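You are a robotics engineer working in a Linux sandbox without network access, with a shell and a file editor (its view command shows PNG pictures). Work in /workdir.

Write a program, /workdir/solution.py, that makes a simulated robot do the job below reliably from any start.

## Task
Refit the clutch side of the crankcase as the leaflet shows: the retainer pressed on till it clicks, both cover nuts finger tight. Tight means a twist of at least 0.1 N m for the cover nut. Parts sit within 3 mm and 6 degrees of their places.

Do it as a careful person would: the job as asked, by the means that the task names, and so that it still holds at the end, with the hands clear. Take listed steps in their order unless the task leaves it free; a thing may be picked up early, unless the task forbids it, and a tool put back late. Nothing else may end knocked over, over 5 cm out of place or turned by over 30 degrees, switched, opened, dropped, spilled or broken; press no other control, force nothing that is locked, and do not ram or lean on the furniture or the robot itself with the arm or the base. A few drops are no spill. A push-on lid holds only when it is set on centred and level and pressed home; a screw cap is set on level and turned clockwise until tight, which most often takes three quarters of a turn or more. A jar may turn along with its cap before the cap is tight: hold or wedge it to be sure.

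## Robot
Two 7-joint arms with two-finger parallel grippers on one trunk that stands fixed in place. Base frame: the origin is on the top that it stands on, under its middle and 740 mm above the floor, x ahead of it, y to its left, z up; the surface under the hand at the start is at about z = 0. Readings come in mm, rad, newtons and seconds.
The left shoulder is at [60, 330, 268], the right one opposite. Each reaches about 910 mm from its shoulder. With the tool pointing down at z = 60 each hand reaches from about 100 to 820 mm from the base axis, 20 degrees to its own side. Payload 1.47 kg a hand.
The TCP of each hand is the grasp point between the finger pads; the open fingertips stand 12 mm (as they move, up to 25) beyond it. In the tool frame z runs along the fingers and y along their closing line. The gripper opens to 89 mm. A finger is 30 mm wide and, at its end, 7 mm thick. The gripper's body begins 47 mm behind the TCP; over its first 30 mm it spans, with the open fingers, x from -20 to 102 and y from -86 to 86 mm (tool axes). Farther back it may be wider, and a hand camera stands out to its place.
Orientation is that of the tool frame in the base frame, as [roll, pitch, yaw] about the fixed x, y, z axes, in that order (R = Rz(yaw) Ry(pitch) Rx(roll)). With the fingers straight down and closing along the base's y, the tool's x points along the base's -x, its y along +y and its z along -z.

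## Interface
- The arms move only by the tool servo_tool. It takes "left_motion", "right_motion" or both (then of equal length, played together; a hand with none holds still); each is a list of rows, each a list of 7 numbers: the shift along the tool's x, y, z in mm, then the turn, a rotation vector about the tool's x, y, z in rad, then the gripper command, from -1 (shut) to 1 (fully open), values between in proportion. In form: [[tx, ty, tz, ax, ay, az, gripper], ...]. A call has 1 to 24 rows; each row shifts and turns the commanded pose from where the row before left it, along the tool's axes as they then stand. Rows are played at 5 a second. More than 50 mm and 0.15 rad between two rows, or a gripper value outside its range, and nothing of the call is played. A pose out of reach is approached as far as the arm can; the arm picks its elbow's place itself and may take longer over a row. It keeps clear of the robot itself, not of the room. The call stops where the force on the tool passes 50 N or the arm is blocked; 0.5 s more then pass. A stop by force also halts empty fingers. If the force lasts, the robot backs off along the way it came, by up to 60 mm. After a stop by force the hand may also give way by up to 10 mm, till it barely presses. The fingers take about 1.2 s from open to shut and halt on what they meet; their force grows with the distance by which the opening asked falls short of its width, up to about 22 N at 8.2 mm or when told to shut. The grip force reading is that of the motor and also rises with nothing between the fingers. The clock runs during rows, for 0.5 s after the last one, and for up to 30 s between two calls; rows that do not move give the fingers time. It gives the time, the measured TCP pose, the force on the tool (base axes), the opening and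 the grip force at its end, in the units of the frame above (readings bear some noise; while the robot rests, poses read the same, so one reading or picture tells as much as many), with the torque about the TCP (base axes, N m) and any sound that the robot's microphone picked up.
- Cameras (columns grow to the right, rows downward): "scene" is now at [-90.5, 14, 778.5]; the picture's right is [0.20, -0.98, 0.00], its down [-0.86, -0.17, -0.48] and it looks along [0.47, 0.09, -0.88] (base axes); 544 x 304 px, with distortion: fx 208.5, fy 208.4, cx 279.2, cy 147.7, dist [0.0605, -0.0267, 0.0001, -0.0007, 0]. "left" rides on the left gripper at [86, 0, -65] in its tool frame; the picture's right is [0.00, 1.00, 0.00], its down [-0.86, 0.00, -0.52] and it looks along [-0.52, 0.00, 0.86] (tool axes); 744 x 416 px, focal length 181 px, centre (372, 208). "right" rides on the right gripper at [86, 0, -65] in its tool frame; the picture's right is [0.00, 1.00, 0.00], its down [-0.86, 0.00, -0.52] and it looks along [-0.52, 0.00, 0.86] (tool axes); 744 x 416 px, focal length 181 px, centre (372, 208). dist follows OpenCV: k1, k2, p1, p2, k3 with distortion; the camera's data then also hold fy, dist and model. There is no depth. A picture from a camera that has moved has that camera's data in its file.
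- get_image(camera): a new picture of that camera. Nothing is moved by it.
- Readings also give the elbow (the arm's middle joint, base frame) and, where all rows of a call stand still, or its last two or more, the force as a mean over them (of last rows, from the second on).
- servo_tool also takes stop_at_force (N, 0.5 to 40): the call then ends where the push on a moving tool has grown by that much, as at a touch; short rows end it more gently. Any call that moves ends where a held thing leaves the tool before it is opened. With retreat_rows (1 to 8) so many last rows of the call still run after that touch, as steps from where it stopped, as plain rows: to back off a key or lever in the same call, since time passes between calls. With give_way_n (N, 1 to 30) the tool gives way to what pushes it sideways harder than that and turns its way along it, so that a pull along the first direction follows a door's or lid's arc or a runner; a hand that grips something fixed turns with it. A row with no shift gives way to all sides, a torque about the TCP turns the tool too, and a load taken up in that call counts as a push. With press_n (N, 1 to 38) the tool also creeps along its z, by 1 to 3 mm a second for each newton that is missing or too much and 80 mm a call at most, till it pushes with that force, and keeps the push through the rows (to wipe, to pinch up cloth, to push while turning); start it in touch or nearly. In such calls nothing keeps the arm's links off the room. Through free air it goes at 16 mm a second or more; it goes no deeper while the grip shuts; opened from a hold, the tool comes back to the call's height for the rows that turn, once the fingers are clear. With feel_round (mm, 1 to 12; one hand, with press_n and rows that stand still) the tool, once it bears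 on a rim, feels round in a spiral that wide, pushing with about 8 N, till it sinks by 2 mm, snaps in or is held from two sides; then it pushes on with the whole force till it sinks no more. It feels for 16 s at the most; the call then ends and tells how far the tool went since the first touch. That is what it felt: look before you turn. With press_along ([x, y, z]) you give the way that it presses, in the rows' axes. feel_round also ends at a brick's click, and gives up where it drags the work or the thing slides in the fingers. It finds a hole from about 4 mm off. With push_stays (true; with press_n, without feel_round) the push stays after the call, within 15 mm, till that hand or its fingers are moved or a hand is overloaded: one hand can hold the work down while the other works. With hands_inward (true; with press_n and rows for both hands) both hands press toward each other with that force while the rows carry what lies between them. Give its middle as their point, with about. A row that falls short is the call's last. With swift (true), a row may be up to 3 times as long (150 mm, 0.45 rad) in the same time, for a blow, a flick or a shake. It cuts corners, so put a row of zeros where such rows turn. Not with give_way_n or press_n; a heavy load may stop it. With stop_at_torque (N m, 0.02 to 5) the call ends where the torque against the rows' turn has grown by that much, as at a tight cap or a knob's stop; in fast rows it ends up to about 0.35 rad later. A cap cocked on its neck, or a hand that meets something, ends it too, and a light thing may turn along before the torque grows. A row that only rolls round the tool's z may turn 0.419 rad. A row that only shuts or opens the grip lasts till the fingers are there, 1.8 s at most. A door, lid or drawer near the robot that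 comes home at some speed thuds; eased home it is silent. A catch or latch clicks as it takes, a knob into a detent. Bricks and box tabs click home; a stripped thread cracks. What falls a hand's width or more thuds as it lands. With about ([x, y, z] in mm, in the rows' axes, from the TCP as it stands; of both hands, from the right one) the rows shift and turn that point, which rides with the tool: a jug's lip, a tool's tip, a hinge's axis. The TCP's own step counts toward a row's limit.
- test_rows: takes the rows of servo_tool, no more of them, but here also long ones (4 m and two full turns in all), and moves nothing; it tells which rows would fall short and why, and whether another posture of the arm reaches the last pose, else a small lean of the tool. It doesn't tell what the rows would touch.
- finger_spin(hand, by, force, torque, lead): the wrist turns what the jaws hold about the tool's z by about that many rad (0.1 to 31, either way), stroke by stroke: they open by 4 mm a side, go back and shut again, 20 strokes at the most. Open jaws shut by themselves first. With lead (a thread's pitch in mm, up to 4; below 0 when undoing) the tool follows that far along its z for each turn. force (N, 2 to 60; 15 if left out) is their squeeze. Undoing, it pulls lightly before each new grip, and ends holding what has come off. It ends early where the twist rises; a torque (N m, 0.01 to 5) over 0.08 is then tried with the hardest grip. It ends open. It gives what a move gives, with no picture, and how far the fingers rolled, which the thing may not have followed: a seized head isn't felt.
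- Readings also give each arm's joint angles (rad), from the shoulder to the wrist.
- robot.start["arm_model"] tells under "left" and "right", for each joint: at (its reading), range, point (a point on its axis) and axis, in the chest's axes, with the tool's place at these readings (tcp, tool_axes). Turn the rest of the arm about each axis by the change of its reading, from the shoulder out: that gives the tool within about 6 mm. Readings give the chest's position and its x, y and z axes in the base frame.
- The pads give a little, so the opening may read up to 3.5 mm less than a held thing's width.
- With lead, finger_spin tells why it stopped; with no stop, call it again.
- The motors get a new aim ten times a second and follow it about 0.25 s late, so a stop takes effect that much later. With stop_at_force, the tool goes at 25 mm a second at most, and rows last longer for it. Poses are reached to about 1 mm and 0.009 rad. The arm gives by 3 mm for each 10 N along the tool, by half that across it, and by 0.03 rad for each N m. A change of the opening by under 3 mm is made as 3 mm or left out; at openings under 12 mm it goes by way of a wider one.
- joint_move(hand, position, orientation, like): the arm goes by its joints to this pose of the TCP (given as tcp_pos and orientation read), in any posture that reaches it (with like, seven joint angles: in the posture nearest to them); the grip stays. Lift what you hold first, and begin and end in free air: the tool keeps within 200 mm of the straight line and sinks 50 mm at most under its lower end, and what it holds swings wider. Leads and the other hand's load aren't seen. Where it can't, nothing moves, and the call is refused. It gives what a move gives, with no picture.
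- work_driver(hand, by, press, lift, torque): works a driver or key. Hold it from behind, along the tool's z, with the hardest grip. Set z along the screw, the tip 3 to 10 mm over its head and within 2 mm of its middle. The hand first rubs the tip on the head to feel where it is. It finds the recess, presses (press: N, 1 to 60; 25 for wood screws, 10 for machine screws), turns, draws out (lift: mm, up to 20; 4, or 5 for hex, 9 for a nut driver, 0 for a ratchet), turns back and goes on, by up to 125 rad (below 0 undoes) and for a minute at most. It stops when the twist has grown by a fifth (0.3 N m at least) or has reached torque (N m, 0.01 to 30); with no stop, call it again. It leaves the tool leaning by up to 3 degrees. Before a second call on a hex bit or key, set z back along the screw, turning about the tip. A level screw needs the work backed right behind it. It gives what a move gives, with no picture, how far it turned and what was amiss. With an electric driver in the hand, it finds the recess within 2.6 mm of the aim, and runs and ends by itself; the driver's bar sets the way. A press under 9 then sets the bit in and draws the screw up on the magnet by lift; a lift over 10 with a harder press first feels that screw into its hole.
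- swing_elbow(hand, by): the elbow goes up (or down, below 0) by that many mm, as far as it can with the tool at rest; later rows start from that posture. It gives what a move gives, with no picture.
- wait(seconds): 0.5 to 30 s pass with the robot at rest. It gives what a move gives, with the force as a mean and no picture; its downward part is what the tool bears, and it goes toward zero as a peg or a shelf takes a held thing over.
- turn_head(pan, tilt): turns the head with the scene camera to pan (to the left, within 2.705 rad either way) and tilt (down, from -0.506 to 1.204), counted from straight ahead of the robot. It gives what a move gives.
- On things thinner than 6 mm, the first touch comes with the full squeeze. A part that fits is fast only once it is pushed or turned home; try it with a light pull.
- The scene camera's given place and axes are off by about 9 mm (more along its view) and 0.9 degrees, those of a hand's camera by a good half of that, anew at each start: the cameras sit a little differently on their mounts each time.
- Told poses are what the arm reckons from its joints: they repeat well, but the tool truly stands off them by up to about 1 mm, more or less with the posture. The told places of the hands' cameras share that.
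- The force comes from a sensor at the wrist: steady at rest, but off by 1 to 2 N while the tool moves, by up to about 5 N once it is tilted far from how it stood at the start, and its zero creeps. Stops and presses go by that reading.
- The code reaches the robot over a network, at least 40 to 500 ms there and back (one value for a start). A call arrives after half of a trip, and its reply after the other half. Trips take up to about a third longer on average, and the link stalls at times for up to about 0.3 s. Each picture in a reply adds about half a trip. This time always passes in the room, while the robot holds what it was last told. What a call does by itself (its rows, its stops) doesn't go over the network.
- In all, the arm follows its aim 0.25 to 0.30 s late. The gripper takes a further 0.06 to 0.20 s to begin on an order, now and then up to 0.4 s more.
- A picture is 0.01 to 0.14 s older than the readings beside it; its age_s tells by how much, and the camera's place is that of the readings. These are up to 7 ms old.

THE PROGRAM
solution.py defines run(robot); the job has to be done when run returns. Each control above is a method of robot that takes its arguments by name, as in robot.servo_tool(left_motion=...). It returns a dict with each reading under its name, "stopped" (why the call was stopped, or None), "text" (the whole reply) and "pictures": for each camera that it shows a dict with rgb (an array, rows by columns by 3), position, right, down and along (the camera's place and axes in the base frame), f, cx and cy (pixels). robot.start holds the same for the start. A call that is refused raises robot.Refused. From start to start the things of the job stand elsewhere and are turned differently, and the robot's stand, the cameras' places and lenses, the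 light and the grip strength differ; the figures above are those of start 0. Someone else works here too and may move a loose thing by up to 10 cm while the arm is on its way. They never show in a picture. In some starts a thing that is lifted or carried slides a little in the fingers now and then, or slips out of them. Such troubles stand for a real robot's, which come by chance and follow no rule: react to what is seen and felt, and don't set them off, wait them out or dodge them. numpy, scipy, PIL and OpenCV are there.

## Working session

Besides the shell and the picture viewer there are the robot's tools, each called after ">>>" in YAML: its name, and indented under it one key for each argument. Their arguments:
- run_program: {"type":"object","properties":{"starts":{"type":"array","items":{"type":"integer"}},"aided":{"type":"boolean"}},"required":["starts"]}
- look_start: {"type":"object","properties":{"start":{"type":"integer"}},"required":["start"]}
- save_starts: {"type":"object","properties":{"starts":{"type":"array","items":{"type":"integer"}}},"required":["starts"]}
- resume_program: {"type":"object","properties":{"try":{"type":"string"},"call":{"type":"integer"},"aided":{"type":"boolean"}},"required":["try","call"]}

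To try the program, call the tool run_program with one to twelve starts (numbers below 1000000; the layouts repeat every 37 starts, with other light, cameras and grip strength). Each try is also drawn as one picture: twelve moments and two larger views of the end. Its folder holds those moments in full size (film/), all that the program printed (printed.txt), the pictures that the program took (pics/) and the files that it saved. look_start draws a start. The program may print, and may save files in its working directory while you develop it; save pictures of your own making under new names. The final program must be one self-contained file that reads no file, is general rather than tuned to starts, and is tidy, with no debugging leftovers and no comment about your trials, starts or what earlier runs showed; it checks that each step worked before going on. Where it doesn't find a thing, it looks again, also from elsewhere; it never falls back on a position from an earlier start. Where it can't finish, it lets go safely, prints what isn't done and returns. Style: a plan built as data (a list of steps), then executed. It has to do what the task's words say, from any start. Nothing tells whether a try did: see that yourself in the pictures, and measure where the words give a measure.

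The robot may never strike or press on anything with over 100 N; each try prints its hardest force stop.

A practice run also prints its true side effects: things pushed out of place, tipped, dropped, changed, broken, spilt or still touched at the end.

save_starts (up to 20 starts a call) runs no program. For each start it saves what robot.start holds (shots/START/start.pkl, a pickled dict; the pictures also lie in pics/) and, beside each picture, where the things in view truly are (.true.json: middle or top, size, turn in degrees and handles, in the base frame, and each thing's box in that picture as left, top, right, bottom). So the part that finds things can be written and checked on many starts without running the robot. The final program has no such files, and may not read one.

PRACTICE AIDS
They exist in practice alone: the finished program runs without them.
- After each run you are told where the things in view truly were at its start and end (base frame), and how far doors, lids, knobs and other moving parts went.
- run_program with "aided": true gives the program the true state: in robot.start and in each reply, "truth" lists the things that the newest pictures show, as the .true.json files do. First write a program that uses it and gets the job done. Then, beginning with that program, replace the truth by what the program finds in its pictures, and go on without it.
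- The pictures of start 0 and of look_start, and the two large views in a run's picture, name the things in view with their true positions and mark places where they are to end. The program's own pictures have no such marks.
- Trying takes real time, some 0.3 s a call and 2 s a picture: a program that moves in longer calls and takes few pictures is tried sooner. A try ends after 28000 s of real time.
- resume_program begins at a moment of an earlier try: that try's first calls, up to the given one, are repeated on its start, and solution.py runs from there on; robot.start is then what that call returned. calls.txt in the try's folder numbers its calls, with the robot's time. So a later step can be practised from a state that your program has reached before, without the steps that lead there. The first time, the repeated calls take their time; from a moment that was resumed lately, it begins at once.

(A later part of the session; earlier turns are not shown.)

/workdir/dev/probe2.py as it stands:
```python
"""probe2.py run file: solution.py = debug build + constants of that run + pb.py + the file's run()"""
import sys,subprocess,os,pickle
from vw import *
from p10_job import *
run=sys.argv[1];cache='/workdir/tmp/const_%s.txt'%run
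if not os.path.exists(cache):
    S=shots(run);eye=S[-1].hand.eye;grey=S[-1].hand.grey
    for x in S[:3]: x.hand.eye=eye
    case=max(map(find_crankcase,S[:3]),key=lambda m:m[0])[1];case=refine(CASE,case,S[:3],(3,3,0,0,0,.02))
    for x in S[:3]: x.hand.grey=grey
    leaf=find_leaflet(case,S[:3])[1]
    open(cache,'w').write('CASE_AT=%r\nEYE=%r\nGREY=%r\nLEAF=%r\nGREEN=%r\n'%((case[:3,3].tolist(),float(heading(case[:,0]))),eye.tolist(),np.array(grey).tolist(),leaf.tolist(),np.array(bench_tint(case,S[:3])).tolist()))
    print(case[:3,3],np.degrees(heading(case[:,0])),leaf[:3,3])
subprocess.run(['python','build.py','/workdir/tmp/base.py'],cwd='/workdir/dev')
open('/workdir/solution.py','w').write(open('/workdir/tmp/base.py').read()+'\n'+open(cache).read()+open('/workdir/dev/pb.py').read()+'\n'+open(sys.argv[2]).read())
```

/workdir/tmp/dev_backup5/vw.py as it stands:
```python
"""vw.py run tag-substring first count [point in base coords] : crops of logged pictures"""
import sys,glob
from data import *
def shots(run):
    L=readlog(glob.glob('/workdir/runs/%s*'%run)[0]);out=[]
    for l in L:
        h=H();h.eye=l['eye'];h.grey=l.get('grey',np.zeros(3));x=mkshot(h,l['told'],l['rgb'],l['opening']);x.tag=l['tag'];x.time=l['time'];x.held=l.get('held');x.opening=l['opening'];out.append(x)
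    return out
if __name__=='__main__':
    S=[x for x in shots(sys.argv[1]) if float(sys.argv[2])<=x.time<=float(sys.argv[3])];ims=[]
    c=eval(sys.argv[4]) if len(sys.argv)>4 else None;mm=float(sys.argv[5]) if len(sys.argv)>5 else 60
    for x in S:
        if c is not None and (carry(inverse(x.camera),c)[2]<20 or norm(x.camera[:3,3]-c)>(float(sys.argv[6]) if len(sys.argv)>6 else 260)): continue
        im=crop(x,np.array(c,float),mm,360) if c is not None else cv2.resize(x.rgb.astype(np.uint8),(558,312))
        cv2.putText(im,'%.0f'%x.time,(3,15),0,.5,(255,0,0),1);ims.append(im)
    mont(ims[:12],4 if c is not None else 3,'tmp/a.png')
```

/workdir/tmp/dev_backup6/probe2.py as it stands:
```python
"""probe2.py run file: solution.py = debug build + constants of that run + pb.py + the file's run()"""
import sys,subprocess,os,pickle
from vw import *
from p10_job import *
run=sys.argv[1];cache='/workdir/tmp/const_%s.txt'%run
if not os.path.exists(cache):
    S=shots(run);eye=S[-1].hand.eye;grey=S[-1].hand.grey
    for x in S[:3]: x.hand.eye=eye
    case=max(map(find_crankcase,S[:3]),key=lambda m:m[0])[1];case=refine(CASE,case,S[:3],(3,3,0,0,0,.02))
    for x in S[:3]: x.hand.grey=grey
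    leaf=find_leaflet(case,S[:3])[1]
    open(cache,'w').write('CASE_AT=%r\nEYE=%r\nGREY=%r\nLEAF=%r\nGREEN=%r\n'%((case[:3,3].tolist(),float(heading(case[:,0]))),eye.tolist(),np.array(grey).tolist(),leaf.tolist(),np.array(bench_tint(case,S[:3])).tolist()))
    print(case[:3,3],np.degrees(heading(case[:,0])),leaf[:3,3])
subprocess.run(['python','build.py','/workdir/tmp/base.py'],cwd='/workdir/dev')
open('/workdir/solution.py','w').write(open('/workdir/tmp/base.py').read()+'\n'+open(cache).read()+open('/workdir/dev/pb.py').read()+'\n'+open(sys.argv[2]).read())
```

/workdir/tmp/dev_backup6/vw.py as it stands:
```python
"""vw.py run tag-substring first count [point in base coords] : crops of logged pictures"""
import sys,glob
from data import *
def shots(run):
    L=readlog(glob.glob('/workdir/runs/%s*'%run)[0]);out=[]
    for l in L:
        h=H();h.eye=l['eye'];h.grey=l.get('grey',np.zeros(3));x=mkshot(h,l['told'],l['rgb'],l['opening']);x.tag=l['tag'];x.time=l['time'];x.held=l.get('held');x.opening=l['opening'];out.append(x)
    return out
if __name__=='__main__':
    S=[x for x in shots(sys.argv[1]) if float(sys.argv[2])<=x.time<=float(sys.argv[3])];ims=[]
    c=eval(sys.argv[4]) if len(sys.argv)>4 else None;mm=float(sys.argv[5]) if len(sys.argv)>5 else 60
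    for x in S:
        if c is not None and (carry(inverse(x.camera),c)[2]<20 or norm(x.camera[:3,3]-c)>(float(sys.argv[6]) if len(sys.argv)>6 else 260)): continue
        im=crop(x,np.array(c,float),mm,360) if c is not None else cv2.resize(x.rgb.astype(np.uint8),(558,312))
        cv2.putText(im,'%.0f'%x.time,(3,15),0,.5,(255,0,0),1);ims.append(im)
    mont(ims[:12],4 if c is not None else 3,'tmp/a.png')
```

```bash
cd /workdir; cat dev/p4_hand.py dev/p5_room.py dev/p6_look.py
```

```text
from p3_vision import *
#---
# ---------------------------------------------------------------- the hands

SIDES = ("left", "right")
FULL_OPENING = 89.0
WRIST_BACK, WRIST_ASIDE = 247.0, 76.0        # from the TCP to the wrist's middle
WRIST_NEAR, WRIST_FAR = 118.0, 643.0         # from the shoulder to the wrist's middle
UPPER_ARM, FOREARM, ELBOW_BULK = 297.0, 351.0, 130.0
FOREARM_DROOP = 0.222                        # of the forearm's axis, from the line elbow to wrist
MOST_TURN = 2.8                              # of the camera, from the arm's outer side


class Mishap(Exception):
    """Something did not go as meant; the step starts afresh."""


class Lost(Mishap):
    """A thing could not be found anywhere."""


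def pointing_down(at, yaw, lean=0.0):
    """A tool pose with the camera on the side `yaw`; a lean above 0 lifts the camera."""
    return frame(at, UP * yaw) @ frame(turn=(0, -lean, 0)) @ np.diag((1.0, -1.0, -1.0, 1.0))


class Hand:
    def __init__(self, robot, name, screens):
        self.robot, self.name, start = robot, name, robot.start
        self.sense = 1 if name == "left" else -1         # the arms' joints count as mirror images
        chest = frame(start["chest position"], np.transpose(start["chest axes"]))
        self.shoulder = carry(chest, start["arm_model"][name]["point"][1])
        self.eye, self.grey, self.offset = np.eye(4), np.zeros(3), np.zeros(3)
        self.asked, self.load = FULL_OPENING, None
        self.wall = None                     # a pose on the wall, with y pointing into it
        self.screens = screens               # by name: the shapes, with poses, that block the view
        self.note(start)
        self.first_bearing = self.state()[1]

    def note(self, reply):
        def reading(what):
            return np.array(reply[f"{self.name}_{what}"], float)

        turn = Rotation.from_euler("xyz", reading("orientation")).as_matrix()
        self.pose = frame(reading("tcp_pos") + self.offset, turn)
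        self.opening, self.force = float(reading("gripper_width")), reading("wrist_force")
        self.elbow, self.joints, self.reply = reading("elbow"), reading("joint angles"), reply

    def look(self):
        """A new picture; the camera's place also tells the tool's pose most exactly."""
        shot = Shot(self, self.robot.get_image(camera=self.name)["pictures"][self.name], self.opening)
        self.offset += shot.tool[:3, 3] - self.pose[:3, 3]
        self.pose = shot.tool
        shot.screens = list(self.screens.values())
        if self.load:
            shot.screens.append((self.load.part.shape, self.pose @ self.load.held))
        return shot

    def to_arm(self, poses):
        """Poses as the arm sees them: radius, bearing and height from the shoulder's axis,
        the camera's turn from the outer side, and the tool's lean outward and sideways."""
        out = poses[..., :3, 3] - self.shoulder
        bearing = np.arctan2(out[..., 1], out[..., 0])
        x, z = poses[..., :3, 0], poses[..., :3, 2]
        level = x[..., :2] + z[..., :2] * x[..., 2:] / (1.000001 - z[..., 2:])
        turn = wrap(np.arctan2(level[..., 1], level[..., 0]) - bearing)
        lean, way = np.arccos(np.clip(-z[..., 2], -1, 1)), np.arctan2(z[..., 1], z[..., 0]) - bearing
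        return np.stack([norm(out[..., :2]), bearing, poses[..., 2, 3], turn,
                         lean * np.cos(way), lean * np.sin(way)], -1)

    def from_arm(self, state):
        radius, bearing, z, turn, outward, sideways = state
        local = frame((radius, 0, z), (sideways, -outward, 0)) @ pointing_down((0, 0, 0), turn)
        return frame((*self.shoulder[:2], 0), UP * bearing) @ local

    def wrist(self, poses):
        along = poses[..., :3, 2]
        on_axis = poses[..., :3, 3] - WRIST_BACK * along
        inward = (self.shoulder - poses[..., :3, 3]) * (1, 1, 0)
        aside = inward + (along - UP) * (inward * along).sum(-1, keepdims=True) / (along[..., 2:] - 1)
        return on_axis + WRIST_ASIDE * aside / norm(aside)[..., None]

    def posture(self, poses):
        """With the elbow upright: its room from the wall, and the sine of the wrist's bend."""
        out = self.wrist(poses) - self.shoulder
        span, level = norm(out), norm(out[:, :2])
        rise = np.arctan2(out[:, 2], level) + np.arccos(
            np.clip((UPPER_ARM ** 2 + span ** 2 - FOREARM ** 2) / (2 * UPPER_ARM * span), -1, 1))
        ahead, forward = UPPER_ARM * np.cos(rise), out * (1, 1, 0) / level[:, None]
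        slope = np.arctan2(out[:, 2] - UPPER_ARM * np.sin(rise), level - ahead) - FOREARM_DROOP
        bend = (poses[:, :3, 2] * forward).sum(1) * np.sin(slope) - poses[:, 2, 2] * np.cos(slope)
        return self.room_at(self.shoulder + forward * ahead[:, None]), bend

    def room_at(self, elbow):
        return -carry(inverse(self.wall), elbow)[..., 1] - ELBOW_BULK

    def strain(self, poses):
        """About 0 for poses that the arm takes with ease, infinite for those out of reach."""
        span, turn = norm(self.wrist(poses) - self.shoulder), np.abs(self.to_arm(poses)[..., 3])
        room, bend = self.posture(poses)
        cost = (np.maximum(190 - span, 0) / 70 + np.maximum(138 - span, 0) / 20 + np.maximum(span - 610, 0) / 50
                + 0.5 * (turn / MOST_TURN) ** 2 + 4 * np.maximum(0.33 - bend, 0))
        fits = (span > WRIST_NEAR) & (span < WRIST_FAR) & (turn < MOST_TURN) & (room > 5) & (bend > 0.12)
        return np.where(fits, cost, np.inf)

    def state(self):
        """The present pose as the arm sees it, with the camera's turn counted as the wrist has it."""
        state, turn = self.to_arm(self.pose), self.sense * self.joints[6]
        state[3] = turn + wrap(state[3] - turn)
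        return state

    def swing(self, end, tuck=None, step=30.0):
        """Poses from here to another round the shoulder, so the wrist never winds up.
        `tuck` gives a radius, and perhaps a turn of the camera, to keep on the way."""
        states = [self.state(), self.to_arm(end)]
        if tuck:
            states[1:1] = [np.array([tuck[0], state[1], max(state[2], 230), (*tuck, state[3])[1], 0, 0])
                           for state in states]
        poses = [self.pose]
        for a, b in zip(states, states[1:]):
            change = np.abs(b - a)
            length = norm(np.array([change[0], change[1] * max(a[0], b[0]), change[2]]))
            turn = abs(b[1] + b[3] - a[1] - a[3]) + norm(change[4:]) + change[1] * max(norm(a[4:]), norm(b[4:]))
            count = int(max(length / step, turn / 0.135)) + 1
            poses += [self.from_arm(a + (b - a) * (k + 1) / count) for k in range(count)]
        return np.array(poses)

    def rows(self, poses):
        poses = [self.pose] + list(poses)
        steps = [inverse(a) @ b for a, b in zip(poses, poses[1:])]
        grip = float(np.clip(2 * self.asked / FULL_OPENING - 1, -1, 1))
        return [[*map(float, step[:3, 3]), *map(float, rotvec(step)), grip] for step in steps]

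    def can_follow(self, route, *then):
        """Whether the arm can follow a route, and go on from its end to some more poses."""
        if route is None or any(ease.min() < min(ease[0], 0) for ease in self.posture(np.array([self.pose, *route, *then]))):
            log("  no route" if route is None else "  bad posture")  #dbg
            return False
        picked = np.unique(np.linspace(0, len(route) - 1, 24 - len(then)).round().astype(int))
        try:
            reply = self.robot.test_rows(**{self.name + "_motion": self.rows([*(route[k] for k in picked), *then])})
        except self.robot.Refused:
            return False
        if "every row is in reach" not in reply["text"]: log("  test_rows", self.to_arm([route[-1], *then][-1]), self.joints, reply["text"][:200].replace("\n", " "))  #dbg
        return "every row is in reach" in reply["text"]

    def play(self, poses, rest=1, **options):
        """Runs through the poses and rests for some rows. Tells whether it got to the end."""
        poses = list(poses) or [self.pose]
        rows = self.rows(poses + poses[-1:] * rest)
        for first in range(0, len(rows), 24):
            self.note(self.robot.servo_tool(**{self.name + "_motion": rows[first:first + 24]}, **options))
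            if self.load and not self.holds():
                raise Mishap("it slipped out of the fingers")
            if self.reply["stopped"] or "out of reach" in self.reply["text"]:
                return False
        return norm(self.pose[:3, 3] - poses[-1][:3, 3]) < 8 and np.abs(self.pose - poses[-1])[:3, :3].max() < 0.06

    def follow(self, poses, rest):
        """Plays a route; where the elbow can reach the wall, bit by bit and with an eye on it."""
        while self.room_at(self.shoulder) < UPPER_ARM:
            if self.room_at(self.elbow) < min(self.posture(self.pose[None])[0][0] - 10, 45):
                self.raise_elbow(0)
            room = self.room_at(self.elbow)
            count = max(int(room / 25), 1)
            if count >= len(poses):
                break
            if not self.play(poses[:count], 0) or self.room_at(self.elbow) < min(room, 0):
                log("  elbow at the wall", room, self.room_at(self.elbow))  #dbg
                return False
            poses = poses[count:]
        return self.play(poses, rest)

    def holds(self):
        return self.opening > self.load.width - 5 and "left the tool" not in self.reply["text"]

    def move(self, end, step=30.0, rest=1, **options):
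        return self.play(straight(self.pose, end, step), rest, **options)

    def rise(self, by, **options):
        return self.move(shifted(self.pose, UP * by), **options)

    def sink(self, end, step=1.5, force=4.0):
        """Goes gently down to a pose. Tells whether it got there without a touch."""
        return self.pose[2, 3] < end[2, 3] or self.move(end, step, stop_at_force=force)

    def set_opening(self, opening):
        self.asked = min(opening, FULL_OPENING)
        if not self.play([]):
            self.play([])

    def raise_elbow(self, slack):
        """Brings the elbow back over the arm if it has swung out to the side."""
        across = np.cross(self.wrist(self.pose) - self.shoulder, UP)
        if abs((self.elbow - self.shoulder) @ across) > slack * norm(across):
            log("  raise elbow", self.joints, self.room_at(self.elbow))  #dbg
            self.note(self.robot.swing_elbow(hand=self.name, by=150))
            log("  raised", self.joints, self.room_at(self.elbow))  #dbg

    def wrist_flipped(self):
        return abs(self.joints[4]) > 1.9 or self.joints[5] < -0.1

    def wound_up(self):
        return abs(self.joints[2]) > 2.0 or self.wrist_flipped()

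    def unwind(self, pose):
        """Goes by the joints to a pose high over the bench, in the plainest posture."""
        like = [float(-self.sense * self.to_arm(pose)[1]), -0.2, 0, 1.7, 0, 1.7, 0]
        self.note(self.robot.joint_move(hand=self.name, position=pose[:3, 3].tolist(), like=like,
                                        orientation=Rotation.from_matrix(pose[:3, :3]).as_euler("xyz").tolist()))
        log("  unwound", self.joints)  #dbg


def straight(start, end, step=30.0):
    shift, turn = end[:3, 3] - start[:3, 3], rotvec(end[:3, :3] @ start[:3, :3].T)
    count = int(max(norm(shift) / step, norm(turn) / 0.135)) + 1
    return [nudged(start, np.r_[shift, turn] * (k + 1) / count) for k in range(count)]
from p4_hand import *
#---
# ---------------------------------------------------------------- keeping clear

CELL, CORNER, CELLS = 2.0, np.array([-400.0, -1200.0]), (800, 1200)
MARGINS = (2, 5, 10, 15, 22)                 # by which obstacles are widened, level by level
LOWEST_FLIGHT, TOO_TALL = 42.0, 400.0


def finger_points(opening):
    profile = ((0, 0), (3.5, 0), (7, 0), (7, 8), (12, 17), (12, 28), (20, 38), (0, 10), (0, 22))
    return np.array([(x, side * (opening / 2 + out), tip_reach(opening) - back)
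                     for x in np.linspace(-15, 15, 9) for side in (1, -1) for out, back in profile])


def body_points(opening):
    half, tip = opening / 2, tip_reach(opening)
    links = [(x, side * (half + out), tip - back) for x in (-16, 0, 16) for side in (1, -1)
             for out, back in ((12, 46), (26, 54), (36, 62))]
    body = [(x, y, z) for xs, z in (((-20, 0, 20), -46), ((-38, 38), -76), ((-38, 38), -125))
            for x in xs for y in np.linspace(-54, 54, 7)]
    camera = [(x, y, z) for x, z, half in ((48, -72, 26), (66, -72, 26), (84, -61, 19), (102, -60, 19), (106, -90, 26))
              for y in np.linspace(-half, half, 4)]
    wrist = [(x, y, z) for x, y in polygon(48, 8) for z in (-170, -215, -260)]
    return np.array(links + body + camera + wrist)


def carry_all(poses, points):
    return points @ poses[:, :3, :3].transpose(0, 2, 1) + poses[:, None, :3, 3]


class Room:
    """What stands where on the bench, kept as maps of height."""

    def __init__(self, things=()):
        self.things, self._maps = dict(things), {}

    def put(self, name, shape, pose):
        self.things[name], self._maps = (shape, pose), {}

    def remove(self, name):
        if self.things.pop(name, None):
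            self._maps = {}

    def without(self, *names):
        return Room({name: thing for name, thing in self.things.items() if name not in names})

    def map(self, level):
        """Heights, widened by the level's margin. The arms get none: the robot keeps clear of itself."""
        if None not in self._maps:
            solids = [carry(pose, [(*corner, z) for corner in corners for z in (foot, top)])
                      for shape, pose in self.things.values() for corners, foot, top in shape.solids]
            heights = self._maps[None] = np.zeros(CELLS, np.float32)
            for points in sorted(solids, key=lambda points: points[:, 2].max()):
                hull = cv2.convexHull(np.round((points[:, 1::-1] - CORNER[::-1]) / CELL * 16).astype(np.int32))
                cv2.fillConvexPoly(heights, hull, float(points[:, 2].max()), shift=4)
        if level not in self._maps:
            widened = cv2.dilate(self.without(*SIDES).map(None), disc(MARGINS[level] / CELL))
            self._maps[level] = np.maximum(widened, self._maps[None])
        return self._maps[level]

    def height(self, points, level=None):
        cell = np.clip(np.rint((points[..., :2] - CORNER) / CELL).astype(int), 0, np.subtract(CELLS, 1))
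        return self.map(level)[cell[..., 0], cell[..., 1]]

    def gap(self, points, level):
        return (points[..., 2] - self.height(points, level)).min(-1)

    def headroom(self, hand, poses, opening, level, wide):
        """How far the hand could sink from each pose before it meets something: the fingers
        with the margin of one level, the rest of the hand and its arm with a wider one."""
        wrist = hand.wrist(poses)[:, None]
        centres = wrist + np.linspace(0, 0.6, 5)[:, None] * (hand.shoulder - wrist)
        ball = np.r_[np.c_[polygon(45, 8), np.full(8, -25)], [(0, 0, -50)]]
        arm = (centres[:, :, None] + ball).reshape(len(poses), 5 * len(ball), 3)
        bulk = np.concatenate([carry_all(poses, body_points(opening)), arm], 1)
        return np.minimum(self.gap(carry_all(poses, finger_points(opening)), level), self.gap(bulk, wide) - 2)

    def effort(self, hand, poses, openings, least):
        """How hard it is to work at each pose: infinite with less than the least headroom."""
        efforts = hand.strain(poses)
        for some in np.array_split(np.flatnonzero(np.isfinite(efforts)), len(poses) // 400 + 1):
            tight, roomy = (np.min([self.headroom(hand, poses[some], opening, *levels) for opening in openings], 0)
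                            for levels in ((0, 1), (1, 3)))
            efforts[some] += np.where(tight > least, np.clip(-roomy / 4, 0, 1.2) + np.maximum(-tight / 5, 0), np.inf)
        return efforts

    def lift_for(self, hand, poses, opening):
        """How much higher each pose has to be to be passed through at speed."""
        points = finger_points(opening)
        gap = self.headroom(hand, poses, opening, 3, 4)
        if hand.load:
            outline = carry(hand.load.held, hand.load.part.hull)
            gap = np.minimum(gap, self.gap(carry_all(poses, outline), 4))
            points = np.vstack([points, outline])
        return np.maximum(np.maximum(16 - gap, LOWEST_FLIGHT - carry_all(poses, points)[..., 2].min(1)), 0)

    def route(self, hand, end, opening=None):
        """Poses that lead up, across and down to `end`, no higher than need be."""
        openings = {hand.opening, hand.opening if opening is None else opening}
        turn = np.copysign(1.6, hand.state()[3] + hand.to_arm(end)[3])
        for tuck in (None, (180,), (175, turn), (175, -turn)):
            poses = hand.swing(end, tuck)
            lift = np.max([self.lift_for(hand, poses, each) for each in openings], 0)
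            if lift.max() < TOO_TALL:
                break
        else:
            return None
        way = np.r_[0, np.cumsum(norm(np.diff(poses[:, :2, 3], axis=0)) + 8)]
        poses[:, 2, 3] = (poses[:, 2, 3] + lift - 0.6 * np.maximum(np.abs(way - way[:, None]) - 20, 0)).max(1)
        corners = [hand.pose, *poses, end]
        return [pose for a, b in zip(corners, corners[1:]) if np.abs(a - b).max() > 1e-6
                for pose in straight(a, b, 40.0 if abs(a[2, 3] - b[2, 3]) < 30 else 30.0)] or [end]

    def travel(self, hand, end, opening=None, rest=1):
        """Goes to a pose in free air; the fingers take the new opening on the way."""
        route = self.route(hand, end, opening)
        if opening is not None:
            hand.asked = min(opening, FULL_OPENING)
        if route is None:
            raise Mishap("no way leads there")
        if not hand.follow(route, rest):
            raise Mishap(hand.reply["stopped"] or "the arm could not get there")
        if rest:
            hand.raise_elbow(70)
        if hand.wrist_flipped():
            log("  wound", hand.joints, hand.to_arm(hand.pose))  #dbg
            raise Mishap("the wrist has flipped over")

    def regroup(self, hand, bearing):
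        """Brings the arm to its plainest posture: as far as it can by rows, then by its joints."""
        pose = hand.from_arm([400, bearing, 460, 0, 0, 0])
        route = self.route(hand, pose)
        if hand.wrist_flipped() or not (hand.can_follow(route) and hand.follow(route, 1)):
            hand.rise(max(380 - hand.pose[2, 3], 0))
        if hand.pose[2, 3] > 230:
            hand.unwind(pose)


def disc(radius):
    ticks = np.arange(-int(radius), int(radius) + 1)
    return (np.hypot(ticks, ticks[:, None]) <= radius + 0.3).astype(np.uint8)
from p5_room import *
#---
# ---------------------------------------------------------------- where to look from

def camera_at(place, yaw, lean):
    tool = pointing_down((0, 0, 0), yaw, lean)
    return shifted(tool, place - (tool @ MOUNT)[:3, 3])


def look_from(hand, room, poses, costs):
    """A picture from the cheapest of the poses to which the arm can follow the route."""
    opening = None if hand.load else FULL_OPENING
    for k in np.argsort(costs)[:12]:
        if np.isfinite(costs[k]) and hand.can_follow(room.route(hand, poses[k], opening)):
            room.travel(hand, poses[k], opening, rest=2)
            return hand.look()
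    return None


def overview(hand, room, spot, height):
    """A picture from high over a spot, or from as near to that as the arm comes."""
    out = (spot - hand.shoulder) * (1, 1, 0)
    choices = np.array([(by, lean) for by in np.arange(-240, 321, 40) for lean in (0.3, 0, -0.25)])
    poses = np.array([camera_at(spot + by * out / norm(out) + UP * height, heading(out), lean) for by, lean in choices])
    poses[:, 2, 3] += room.lift_for(hand, poses, FULL_OPENING)
    costs = np.abs(choices[:, 0]) / 120 - choices[:, 1] + 2 * hand.strain(poses)
    return look_from(hand, room, poses, np.where(hand.to_arm(poses)[:, 0] > 130, costs, np.inf))


def close_up(hand, room, target, earlier=(), height=115.0):
    """A near picture of a point, from another side than the earlier ones."""
    bearing = heading(target - hand.shoulder)
    poses = np.array([camera_at(target + (back * np.cos(yaw), back * np.sin(yaw), height), yaw, lean)
                      for yaw in bearing + np.radians(np.arange(-140, 141, 20))
                      for lean in (0, 0.3, 0.6, -0.3) for back in (-50, -15, 30, 75, 120, 170)])
    opening = hand.opening if hand.load else FULL_OPENING
    poses[:, 2, 3] += room.lift_for(hand, poses, opening)
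    cameras = poses @ MOUNT
    rays = target - cameras[:, :3, 3]
    below = np.arctan2((rays * cameras[:, :3, 1]).sum(1), (rays * cameras[:, :3, 2]).sum(1))
    sight = target - np.linspace(0.1, 1, 40)[:, None] * rays[:, None]
    cost = (norm(rays) / 60 + hand.strain(poses) + 3 * (room.gap(sight, 1) < 0)
            + norm(poses[:, :3, 3] - hand.pose[:3, 3]) / 900 + norm(poses[:, :3, 0] - hand.pose[:3, 0]) / 8)
    cost[(below < -0.62) | (below > (0.0 if hand.load else 0.45))] = np.inf
    for shot in earlier:
        seen = target - shot.camera[:3, 3]
        cost += 7 * np.maximum(0.7 - norm(rays / norm(rays)[:, None] - seen / norm(seen)), 0)
    return look_from(hand, room, poses, cost)
```

```bash
cd /workdir; cat dev/p8_bench.py dev/p9_grip.py; cat dev/build.py
```

```text
from p7_find import *
#---
# ---------------------------------------------------------------- the work place

POLE = Shape(1).rod(32, 0, 900, flanks=False).rod(55, 0, 60, flanks=False)
ARM_FOOT = Shape(1).rod(68, 0, 30, flanks=False).rod(60, 30, 190, flanks=False)
IDLE_ARM = Shape(1).rod(68, 0, 30, flanks=False).rod(60, 30, 900, flanks=False)
WALL = Shape(1).block(rectangle(-1500, 1500, -15, 300), 0, 2000)
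SURVEY = (-350, -240, -120, 10, 140, 270, 400)       # along the crankcase's x
SURE = 0.34                                          # the likeness of a part that is really there


class Bench:
    """What is known of the work place, and the looking that keeps it up to date."""

    def __init__(self, robot):
        self.screens = {}
        self.hands = [Hand(robot, name, self.screens) for name in SIDES]
        self.worker = self.helper = None     # the hand nearer to the crankcase, and the other one
        self.hand = None                     # the one of the two that is not parked
        self.case = self.green = self.view = None
        self.room = Room()                   # all that the hand has to keep clear of
        self.ground = Room()                 # all that a part can lie on
        self.loose = {}                      # by step: the pose of the part that waits for it
        self.room.put("pole", POLE, np.eye(4))

    def fix(self, name, bulk, pose, screen=None):
        self.room.put(name, bulk, pose)
        self.ground.put(name, bulk, pose)
        if screen:
            self.screens[name] = screen, pose

    def lay(self, step, pose):
        """Notes where the step's part lies loose; None if it is in the hand or lost."""
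        self.room.remove(step)
        self.ground.remove(step)
        self.screens.pop(step, None)
        self.loose.pop(step, None)
        if pose is not None:
            self.loose[step] = pose
            self.room.put(step, step.part.shape, pose)

    def find_case(self, robot):
        """Finds the crankcase, and picks the hand that is nearer to it."""
        shots = [Shot(hand, robot.start["pictures"][hand.name], hand.opening) for hand in self.hands]
        for turn in (1.2, -1.2, 0, None):
            score, self.case = max(map(find_crankcase, shots), key=lambda match: match[0])
            if score > 0.4:
                break
            if turn is None:
                raise Mishap("the crankcase is not in sight")
            for hand in self.hands:
                hand.play(hand.swing(hand.from_arm([380, hand.state()[1], 460, turn, 0, 0])), 2)
            shots = [hand.look() for hand in self.hands]
        self.worker, self.helper = sorted(self.hands, key=lambda hand: norm(hand.shoulder - self.case[:3, 3]))
        self.hand, (_, bearing, _, turn, _, _) = self.worker, self.helper.state()
        self.helper.play(self.helper.swing(self.helper.from_arm([230, bearing, 620, turn, 0, 0]), step=44))
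        self.worker.wall = self.helper.wall = find_wall(self.case, shots)
        self.room.put("wall", WALL, self.worker.wall)
        self.room.put("case", crankcase_bulk(), self.case)
        return [shot for shot in shots if shot.hand is self.worker]

    def work_with(self, hand, spot=None):
        """Parks the other arm if that one was at work: stretched upward, with its narrow side to the spot."""
        idle = self.hand
        if idle is not hand:
            bearing = idle.first_bearing if spot is None else heading(spot - idle.shoulder)
            self.room.travel(idle, idle.from_arm([230, bearing, 620, 0, 0, 0]))
        self.hand = hand
        for each in self.hands:
            self.room.put(each.name, ARM_FOOT if each is hand else IDLE_ARM, frame(each.shoulder * (1, 1, 0)))

    def measure_case(self):
        """Pictures of the crankcase from three sides, which give its pose and the camera's."""
        hand, middle = self.hand, carry(self.case, (50, 0, 0))
        for height, spread in ((230, 1.9), (250, 1.5)):
            shots = []
            for turn in np.array([spread, 0, -spread]) * (np.sign(hand.state()[3]) or 1):
                yaw = heading(middle - hand.shoulder) + turn
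                pose = camera_at(middle + (50 * np.cos(yaw), 50 * np.sin(yaw), height), yaw, 0)
                if not shots:
                    self.room.travel(hand, frame((*pose[:2, 3], 350), pose[:3, :3]), rest=0)
                self.room.travel(hand, pose, rest=2)
                shots.append(hand.look())
            case = calibrate(hand, self.case, shots)
            log("cal", [agreement(CASE, case, [shot])[0] for shot in shots])  #dbg
            if min(agreement(CASE, case, [shot])[0] for shot in shots) > 0.45:
                self.case = case
                return shots
            hand.eye = np.eye(4)
        raise Mishap("the crankcase could not be measured")

    def get_to_know(self, robot, steps):
        """Finds the fixed things, and a likely place for each step's part."""
        first = self.find_case(robot)
        hand, shots = self.hand, self.measure_case()
        hand.grey = grey_tint(self.case, shots)
        self.green = bench_tint(self.case, shots)
        self.fix("case", crankcase_bulk(), self.case, CASE)
        leaflet = find_leaflet(self.case, shots + first)[1]
        self.room.put("leaflet", leaflet_bulk(), leaflet)
        self.screens.update(leaflet=(PAGE_EDGES, leaflet @ ON_STAND), pole=(POLE, np.eye(4)))
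        self.screens.update({each.name: (ARM_FOOT, frame(each.shoulder * (1, 1, 0))) for each in self.hands})
        self.work_with(hand)
        for shot in shots:
            shot.screens = list(self.screens.values())
        self.view = self.survey(1, shots)
        for k, outline in enumerate(self.view.boards()):
            self.fix(("board", k), Shape(1).block(outline, 0, 10), np.eye(4))
        for part in PARTS:
            waiting = [step for step in steps if step.part is part]
            most = 7 if part is NUT else 1 if part.oblong else 3
            for step, pose in zip(waiting, self.sightings(self.view, part, self.room, most)):
                self.lay(step, pose)
                log("seen", step.name, self.say(pose))  #dbg

    def say(self, pose):  #dbg
        pose = inverse(self.case) @ pose  #dbg
        return "%s tilt %.1f yaw %.1f" % (pose[:3, 3].round(1), np.degrees(tilt_of(pose)), np.degrees(heading(pose[:3, 0])))  #dbg
  #dbg
    def survey(self, side, shots=()):
        spots = [carry(self.case, (x, 110 * side * (-1) ** k, 0)) for k, x in enumerate(SURVEY)]
        return self.look_over(spots, 270, shots)

    def look_over(self, spots, height, shots=()):
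        shots = list(shots) + [overview(self.hand, self.room, spot, height) for spot in spots]
        return TopView(self.case, self.ground, self.green, [shot for shot in shots if shot])

    def sightings(self, view, part, taken, most):
        spots = [spot for spot in view.spots(part, taken, self.ground) if not self.is_fixture(part, spot[1])]
        return [pose for pose in view.sightings(part, spots[:most], self.ground)
                if not self.is_fixture(part, carry(pose, part.middle))]

    def leads(self, part, last):
        """Places to look for a part at: where it last was, near there, then anywhere."""
        def sighted(view, most):
            return [carry(pose, part.middle) for pose in self.sightings(view, part, self.bulky(), 2 * most)[:most]]

        def combed(view, around, radius):
            support = Room({name: thing for name, thing in self.room.things.items()
                            if name in self.ground.things or name in self.loose and not name.part.small})
            weak = []
            for score, pose in view.comb(part, around, radius, support) if part is not COVER else ():
                middle = carry(pose, part.middle)
                if score > 0.15: log("  comb", round(score, 2), self.say(pose))  #dbg
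                if score < 0.15 or self.is_fixture(part, middle):
                    continue
                if score > min(self.sure_from(part, pose), SURE):
                    yield middle
                else:
                    weak.append((score, middle))
            yield from (middle for _, middle in sorted(weak, key=lambda match: -match[0])[:2])

        most = 4 if part.small else 2
        if last is not None:
            spot = carry(last, part.middle)
            yield spot
            view = self.look_over(np.c_[polygon(75, 3, spot[:2]), np.zeros(3)], 170 + 0.4 * spot[2])
            yield from sighted(view, most // 2)
            yield from combed(view, spot, 100)
            yield from sighted(view, most)
        yield from sighted(self.view, most)
        self.view = self.survey(-1)
        yield from sighted(self.view, 2 * most)
        view = self.look_over(carry(self.case, np.c_[BASE_PLATE * (0.8, 1.3), np.zeros(4)]), 190)
        yield from combed(view, carry(self.case, (45, 0, 0)), 170)
        self.view = self.survey(1)
        yield from sighted(self.view, 2 * most)

    def is_fixture(self, part, spot):
        """Whether what looks like a small part is a bolt, a fitted nut or a piece of an arm's foot."""
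        heads = [pose[:3, 3] for shape, pose in self.ground.things.values() if shape is NUT.shape]
        heads += list(carry(self.case, np.c_[BOLTS, np.zeros(4)]))
        places = [(head, 9) for head in heads] + [(hand.shoulder, 95) for hand in self.hands]
        return part.small and any(norm((spot - place)[:2]) < radius for place, radius in places)

    def bulky(self):
        """The room without its small loose parts."""
        return self.room.without(*[step for step in self.loose if step.part.small])

    def sure_from(self, part, pose):
        """The likeness that proves a part; less for one on its side on the bare bench, which it mirrors."""
        middle = carry(pose, part.middle)
        lying = part.small and abs(pose[2, 2]) < 0.4 and middle[2] < 11.5 and not self.bulky().height(middle)
        return SURE + 0.1 * part.oblong - 0.11 * lying

    def is_bare_pad(self, part, pose, shots):
        """Whether what looks like the side plate is the pad itself, whose slot the plate would hide."""
        on_pad = part is PLATE and norm(pose[:3, 3] - carry(self.case, (90, 0, 72))) < 28
        return on_pad and agreement(PAD_SLOT, self.case, shots, square_of_shifts(1, 0.5)).max() > 0.35

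    def inspect(self, part, spot):
        """The part's pose and the close pictures that show it, or None if it is not at the spot."""
        shots, reach = [], max(9, part.reach / 3)
        while len(shots) < 2 and (shot := close_up(self.hand, self.room, spot, shots, 165 if part is COVER else 115)):
            shots.append(shot)
            score, pose = match_part(part, spot, shots, self.ground, reach)
            log("  inspect", part.name, round(score, 2), round(likeness(part, pose, [shot]), 2), self.say(pose))  #dbg
            if score < 0.55 * self.sure_from(part, pose) or likeness(part, pose, [shot]) < 0.4 * score:
                return None
        if not shots or score < self.sure_from(part, pose) or self.is_bare_pad(part, pose, shots):
            return None
        spot = carry(pose, part.middle)
        rivals = [other for other in PARTS if other is not part and other.small and part.small]
        if any(match_part(other, spot, shots, self.ground, 4.5)[0] > score for other in rivals):
            log("  rival")  #dbg
            return None
        return None if self.is_fixture(part, spot) else (pose, shots)

    def locate(self, step):
        """The pose of a part for the step, with the close pictures that show it."""
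        part, last, empty = step.part, self.loose.get(step), []
        self.lay(step, None)
        for spot in self.leads(part, last):
            if sum(norm(spot - tried) < 8 for tried in empty) > 1:
                continue
            self.lay(step, part.resting(spot - UP * part.middle[2], np.eye(3) if last is None else last[:3, :3]))
            found = self.inspect(part, spot)
            self.lay(step, None)
            if found:
                for other, pose in list(self.loose.items()):
                    if other.part.small and norm(carry(pose, other.part.middle) - carry(found[0], part.middle)) < 10:
                        self.lay(other, last if other.part is part else None)
                self.lay(step, found[0])
                return found
            empty.append(spot)
        self.lay(step, last)
        raise Lost(f"the {part.name} is nowhere to be seen")
from p8_bench import *
#---
# ---------------------------------------------------------------- how to grip

EASY_LEANS = -0.6, 1.15                      # the least and the most of the tool, at the bench
FAR_LEANS = -0.78, 1.42                      # likewise, for a part that needs them
LEVEL = 0.05                                 # a part that tilts less than this counts as level
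DETOUR = 4.0                                 # the cost of setting a part down to grip it anew
JAW_PLAY = 14.0                              # by which the open fingers are wider than the part


@dataclass(eq=False)
class Load:
    part: Part
    held: np.ndarray                         # the part's pose in the tool's frame
    width: float

    def leans(self):
        """Leans of the tool at which the part can be set down, each with the tilt that it leaves."""
        level = self.part.righting(np.arctan2(self.held[0, 2], -self.held[2, 2]))
        easy, far = np.clip(level, *EASY_LEANS), np.clip(level, *FAR_LEANS)
        tool = pointing_down((0, 0, 0), 0, far)
        lowest = carry(tool @ self.held, self.part.corners)[:, 2].min()
        needed = abs(level - easy) > 0.7 and carry(tool, body_points(self.width))[:, 2].min() > lowest + 5
        return [(lean, abs(level - lean)) for lean in ([easy, far] if needed else [easy])]


@dataclass(eq=False)
class Grip:
    held: np.ndarray
    width: float                             # of the part where the fingers meet it
    opening: float                           # of the fingers before they close
    spare: float                             # how much higher the fingers would still hold it
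    scrapes: bool                            # whether they have to bear on the ground as they close
    direct: bool                             # whether the part can go straight to its seat


def bite(part, leans, asides, depths):
    """For each grip: the share of the part's flank between the pads, and whether they reach its skirt."""
    half, foot, top = part.flanks
    radius, rim = part.skirt

    def covered(across, up, margin):
        x = np.outer(np.cos(leans), across) + np.outer(np.sin(leans), up) - asides[:, None]
        z = np.outer(np.sin(leans), across) - np.outer(np.cos(leans), up) - depths[:, None]
        return (np.abs(x) < 15 + margin) & (z < margin)

    across, up = np.meshgrid(np.linspace(-half, half, 5), (np.arange(10) - 4.5) / 10 * (top - foot))
    chord = np.linspace(-1, 1, 9) * np.sqrt(max(radius ** 2 - part.width ** 2 / 4, 0))
    skirt = covered(chord, np.full(9, rim - (foot + top) / 2), 0.9).any(1) & (radius > 0)
    return covered(across.ravel(), up.ravel(), 0).mean(1), skirt


def grips_on(part, pose):
    """Tool poses in the part's frame that grip its flanks, with their widths, spare depths and costs."""
    half, foot, top = part.flanks
    tilted = tilt_of(pose) > LEVEL
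    free = not part.closing or (tilted and part.small)
    ways = heading(pose[2]) * tilted + np.arange(12) * np.pi / 12 if free else part.closing
    turns = [(way + side, lean) for way in ways for side in (np.pi / 2, -np.pi / 2) for lean in np.arange(-18, 24) * 0.15]
    frames = np.array([pointing_down(UP * (foot + top) / 2, *turn) for turn in turns])
    world = pose @ frames
    lean, roll = np.arctan2(world[:, 2, 0], -world[:, 2, 2]), np.abs(world[:, 2, 1])
    usable = np.flatnonzero((lean > FAR_LEANS[0]) & (lean < EASY_LEANS[1]) & (roll < (0.55 if part.oblong else 0.2)))
    k, aside, depth = np.reshape(np.meshgrid(usable, (0, -5, 5, -10, 10), np.arange(-3, 11.0)), (3, -1))
    k = k.astype(int)
    against = np.array(turns)[k, 1]
    share, skirt = bite(part, against, aside, depth)
    spare = sum(bite(part, against, aside, depth - less)[0] > 0.25 for less in range(1, 8))
    widths = np.where(skirt, 2 * part.skirt[0], part.width)
    righting = part.righting(against)
    costs = (3 * (1 - share) + np.abs(aside) / 8 + 1.2 * np.abs(lean[k]) + 4 * roll[k] + 2 * skirt
             + 8 * np.abs(righting - np.clip(righting, *EASY_LEANS))
             + 0.1 * np.abs(depth - (top - foot) / 2 - 1.5) + 0.8 * np.maximum(5.5 - depth - (top - foot) / 2, 0))
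    keep = (share > 0.25) & (widths < 70)
    grips = frames[k][keep]
    tips = np.array([tip_reach(width) for width in widths[keep]])
    grips[:, :3, 3] += grips[:, :3, 0] * aside[keep, None] + grips[:, :3, 2] * (depth[keep] - tips)[:, None]
    return grips, widths[keep], spare[keep], costs[keep]


def lies_flat(part, pose, ground):
    """Whether it is the thin plate, with no room for the fingertips under its edge."""
    return part is PLATE and ground.gap(carry(pose, [(0, 27, 0), (0, -27, 0)]), 0) < 4.5


def pinches_on(part):
    """Likewise for the plate where it lies flat: the fingertips' corners slide in along the ground."""
    yaws, leans = np.reshape(np.meshgrid((0, np.pi), (-0.55, 0.55, 0.75, 0.95)), (2, -1))
    grips = np.array([pointing_down((0, 0, 0), yaw, lean) @ frame((15 * np.sign(lean), 0, -tip_reach(part.width)))
                      for yaw, lean in zip(yaws, leans)])
    return grips, np.full(len(grips), part.width), np.full(len(grips), 4), 2 * np.abs(leans - 0.7)


def turnovers(pose):
    """Ways for the tool to turn the upturned cover over. Lifted by its tail, it swings nose down between
    the pads; the tool tips it on past the upright, and lays it down in an arc about its nose."""
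    place = frame(carry(pose, (113, 0, 11)), UP * heading(-pose[:, 0]))
    arc = [(176 * np.cos(pitch) - 22, 176 * np.sin(pitch) - 2, 1.2) for pitch in np.linspace(1.1, 0.2, 10)]
    for side, lean in ((1, -0.3), (-1, 0.3), (1, 0), (-1, 0.6)):
        corners = [place @ pointing_down((ahead, 0, up), np.pi * (side > 0), lean + side * tip) @ frame(-18 * UP)
                   for ahead, up, tip in [(0, 0, 0), (35, 185, 0), (35, 185, 1.2), *arc]]
        yield np.array(corners[:1] + [tool for a, b in zip(corners, corners[1:]) for tool in straight(a, b, 20)])


@lru_cache
def touches():
    """Poses at which the shut fingertips rest on the origin, with their costs."""
    tools, costs = [], []
    for yaw, lean, roll in product(np.arange(36) * np.pi / 18, np.arange(-3, 7) * 0.2, np.arange(-2, 3) * 0.2):
        tool = pointing_down((0, 0, 0), yaw, lean) @ frame(turn=(roll, 0, 0))
        for x in [-15 * np.sign(lean)] if lean else (0, -11, 11):
            tools.append(shifted(tool, -tool[:3, :3] @ (x, -7 * np.sign(roll and tool[2, 1]), tip_reach(0))))
            costs.append(abs(x) / 15 + abs(lean) + 3 * abs(roll))
    return np.array(tools), np.array(costs)


def shoves_for(part, pose, room, shoulder):
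    """Level shifts along which the part can slide, those that end most in the open first."""
    shifts = np.array([(*shift, 0) for length in (25, 45, 80, 120) for shift in polygon(length, 16)])
    way = carry(pose, part.corners) + np.linspace(0.2, 1, 12)[:, None, None, None] * shifts[:, None]
    climb = np.maximum(room.height(way) - way[..., 2] - 2, 0).mean((0, 2))
    ends = carry(pose, part.middle) + shifts[:, None] + ring_of(part.size[1] / 2 + 12, 0)
    walled = np.minimum(room.height(ends, 3), 50).mean(1)
    cramped = np.maximum(170 - norm((ends.mean(1) - shoulder)[:, :2]), 0)
    costs = walled / 10 + norm(shifts) / 100 + 4 * climb + cramped / 15
    return np.array([shifts[k] for k in np.argsort(costs) if climb[k] < 0.7 and cramped[k] < 60][:20])


def drags(part, pose, shift, room):
    """Strokes that take the part along under the fingertips: tool poses by stage, and costs."""
    middle, heights = carry(pose, part.middle), carry(pose, part.corners)[:, 2]
    tools, costs = touches()
    tools = shifted(tools, np.r_[middle[:2], np.percentile(heights, 50 if part is PLATE else 85)])
    sunk = UP * (room.height(middle + shift) - heights.min())
    return [tools, shifted(tools, shift / 2), shifted(tools, shift + sunk / 2)], costs


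def pushes(part, pose, shift, room):
    """Strokes that push the part from behind, with the fingertips on the ground; likewise."""
    middle, corners = carry(pose, part.middle), carry(pose, part.corners)
    way, across = shift / norm(shift), np.cross(UP, shift) / norm(shift)
    tools, costs = (np.concatenate([each] * 3) for each in touches())
    tips, aside = carry_all(tools, finger_points(0)), np.repeat((0, -5, 5), len(tools) // 3)
    low = tips[..., 2] < min(np.ptp(corners[:, 2]), 8)
    lead = np.where(tips[..., 2] < np.ptp(corners[:, 2]), tips @ way, 0).max(1)
    starts = (middle - np.outer(lead + ((middle - corners) @ way).max() + 3, way)
              + np.outer(aside - (tips @ across * low).sum(1) / low.sum(1), across)) * (1, 1, 0)
    spots = starts + np.linspace(0, 1, 6)[:, None, None] * shift
    heights = spots[..., 2] = np.array([1 - room.gap(tips + spot[:, None], 0) for spot in spots])
    bites = (heights[0] < corners[:, 2].max() - min(4, part.size[2] / 4)) & (heights[0] > corners[:, 2].min() - 8)
    smooth = (np.diff(heights, axis=0) < 0.5).all(0)
    return [shifted(tools, spot) for spot in spots], np.where(bites & smooth, costs + lead / 15 + np.abs(aside) / 5, np.inf)
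"""python build.py [final] [drop=name,name]: concatenates the parts into ../solution.py"""
import sys,re,glob
final='final' in sys.argv
files=sorted(glob.glob('/workdir/dev/p[0-9]*_*.py'),key=lambda f:int(re.search(r'/p(\d+)_',f).group(1)))
parts=[]
for f in files:
    s=open(f).read()
    if '#---\n' in s: s=s.split('#---\n',1)[1]
    parts.append(s.strip('\n')+'\n')
s='\n\n'.join(parts)
if final:
    s=''.join(l for l in s.splitlines(True) if '#dbg' not in l)
    assert 'log(' not in re.sub(r'np\.log\(','',s)
else:
    s+='''

import pickle
np.set_printoptions(precision=2,suppress=True,linewidth=200)
cv2.setNumThreads(1)
TAG=['']
def log(*a):
    if a[0]=='STEP': TAG[0]=a[1]
    print(*a,file=_dbg,flush=True)
_dbg=open('debug.txt','w');_print=print
def print(*a,**k):
    _print(*a,**k)
    if 'file' not in k: _print('!!',*a,file=_dbg,flush=True)
_f=open('log.stream','wb');_look=Hand.look
def _logged(h):
    s=_look(h)
    pickle.dump(dict(tag=TAG[0],hand=h.name,told=s.told,rgb=s.rgb.astype(np.uint8),eye=h.eye.copy(),opening=h.opening,time=h.reply['time'],held=h.load and h.load.held,grey=h.grey),_f);_f.flush()
    return s
Hand.look=_logged
_locate=Bench.locate
def _capped(b,step):
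    if b.hand.reply['time']>2300: raise Lost('PRACTICE TIME CAP')
    return _locate(b,step)
Bench.locate=_capped
'''
    for a in sys.argv:
        if a.startswith('drop='):
            s+='''
# practice only: lets a part go on its way to the seat, once, to exercise the recovery
DROP=%r;_rng=np.random.default_rng();_done=set();_line_up=Fitter.line_up
def _dropping(f,step):
    if step in _done or not any(d in step.part.name for d in DROP): return _line_up(f,step)
    _done.add(step);hand=f.hand;travel=f.room.travel
    def cut(hand,end,opening=None,rest=1):
        route=f.room.route(hand,end);n=len(route)
        k=int(_rng.integers(max(n-6,1),n+1) if _rng.random()<0.5 else _rng.integers(1,n+1))
        rows=hand.rows(route[:k]+route[k-1:k]*2)
        for r in rows[-4:]: r[6]=min(2*(hand.opening+9)/89-1,1)
        for i in range(0,len(rows),24): hand.note(hand.robot.servo_tool(**{hand.name+'_motion':rows[i:i+24]}))
        log('  DROP',k,n,f.bench.say(hand.pose@hand.load.held),round(hand.reply['time']))
        load,hand.load=hand.load,None;hand.rise(25);hand.set_opening(0);hand.load=load
        raise Mishap('TEST DROP')
    f.room.travel=cut
    try: return _line_up(f,step)
    finally: f.room.travel=travel
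Fitter.line_up=_dropping
'''%(a[5:].split(','),)
out=[a for a in sys.argv[1:] if a.endswith('.py')]
open(out[0] if out else '/workdir/solution.py','w').write(s)
compile(s,'solution.py','exec');print(len(s.splitlines()),'lines')
```

```bash
cd /workdir/dev; export OMP_NUM_THREADS=1; echo 'def run(robot): go_on(robot, 5, 6, None)' > ../tmp/pr8.py; python probe2.py 038_start81 ../tmp/pr8.py; grep -n "DROP" ../runs/038_start81/debug.txt ../runs/038_start82/debug.txt ../runs/037_start80/debug.txt; sed -n 280,292p ../runs/038_start81/calls.txt | cut -c1-150
```

```text
2137 lines
[464.91 390.62   0.04] -134.99264800443353 [633.75 199.74   1.73]
../runs/038_start81/debug.txt:83:  DROP 5 11 [222.5   7.7  90.5] tilt 0.4 yaw -7.0 351
../runs/038_start81/debug.txt:84:!! side plate on the studs: TEST DROP
../runs/038_start81/debug.txt:111:  DROP 26 30 [ 30.9  38.1 118.8] tilt 0.1 yaw -22.6 456
../runs/038_start81/debug.txt:112:!! cover on the studs: TEST DROP
../runs/038_start82/debug.txt:83:  DROP 7 10 [143.3  -0.1 118.3] tilt 0.3 yaw -6.1 320
../runs/038_start82/debug.txt:84:!! side plate on the studs: TEST DROP
../runs/038_start82/debug.txt:121:  DROP 11 14 [ 42.1  36.1 118.7] tilt 0.2 yaw 0.1 472
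../runs/038_start82/debug.txt:122:!! cover on the studs: TEST DROP
../runs/037_start80/debug.txt:20:  DROP 9 10 [ 0.5  0.  99.8] tilt 0.1 yaw 134.9 149
../runs/037_start80/debug.txt:21:!! needle bearing on the shaft: TEST DROP
../runs/037_start80/debug.txt:51:  DROP 9 10 [ -0.6  -0.2 100.7] tilt 0.4 yaw -179.9 287
../runs/037_start80/debug.txt:52:!! clutch drum on the bearing: TEST DROP
280 510.4 s servo_tool
281 510.4 s get_image
282 513.0 s test_rows
283 518.4 s servo_tool
284 519.4 s servo_tool
285 519.4 s get_image
286 524.5 s test_rows
287 527.9 s servo_tool
288 527.9 s get_image
289 529.9 s test_rows
290 534.9 s servo_tool
291 535.0 s get_image
292 554.7 s test_rows
```

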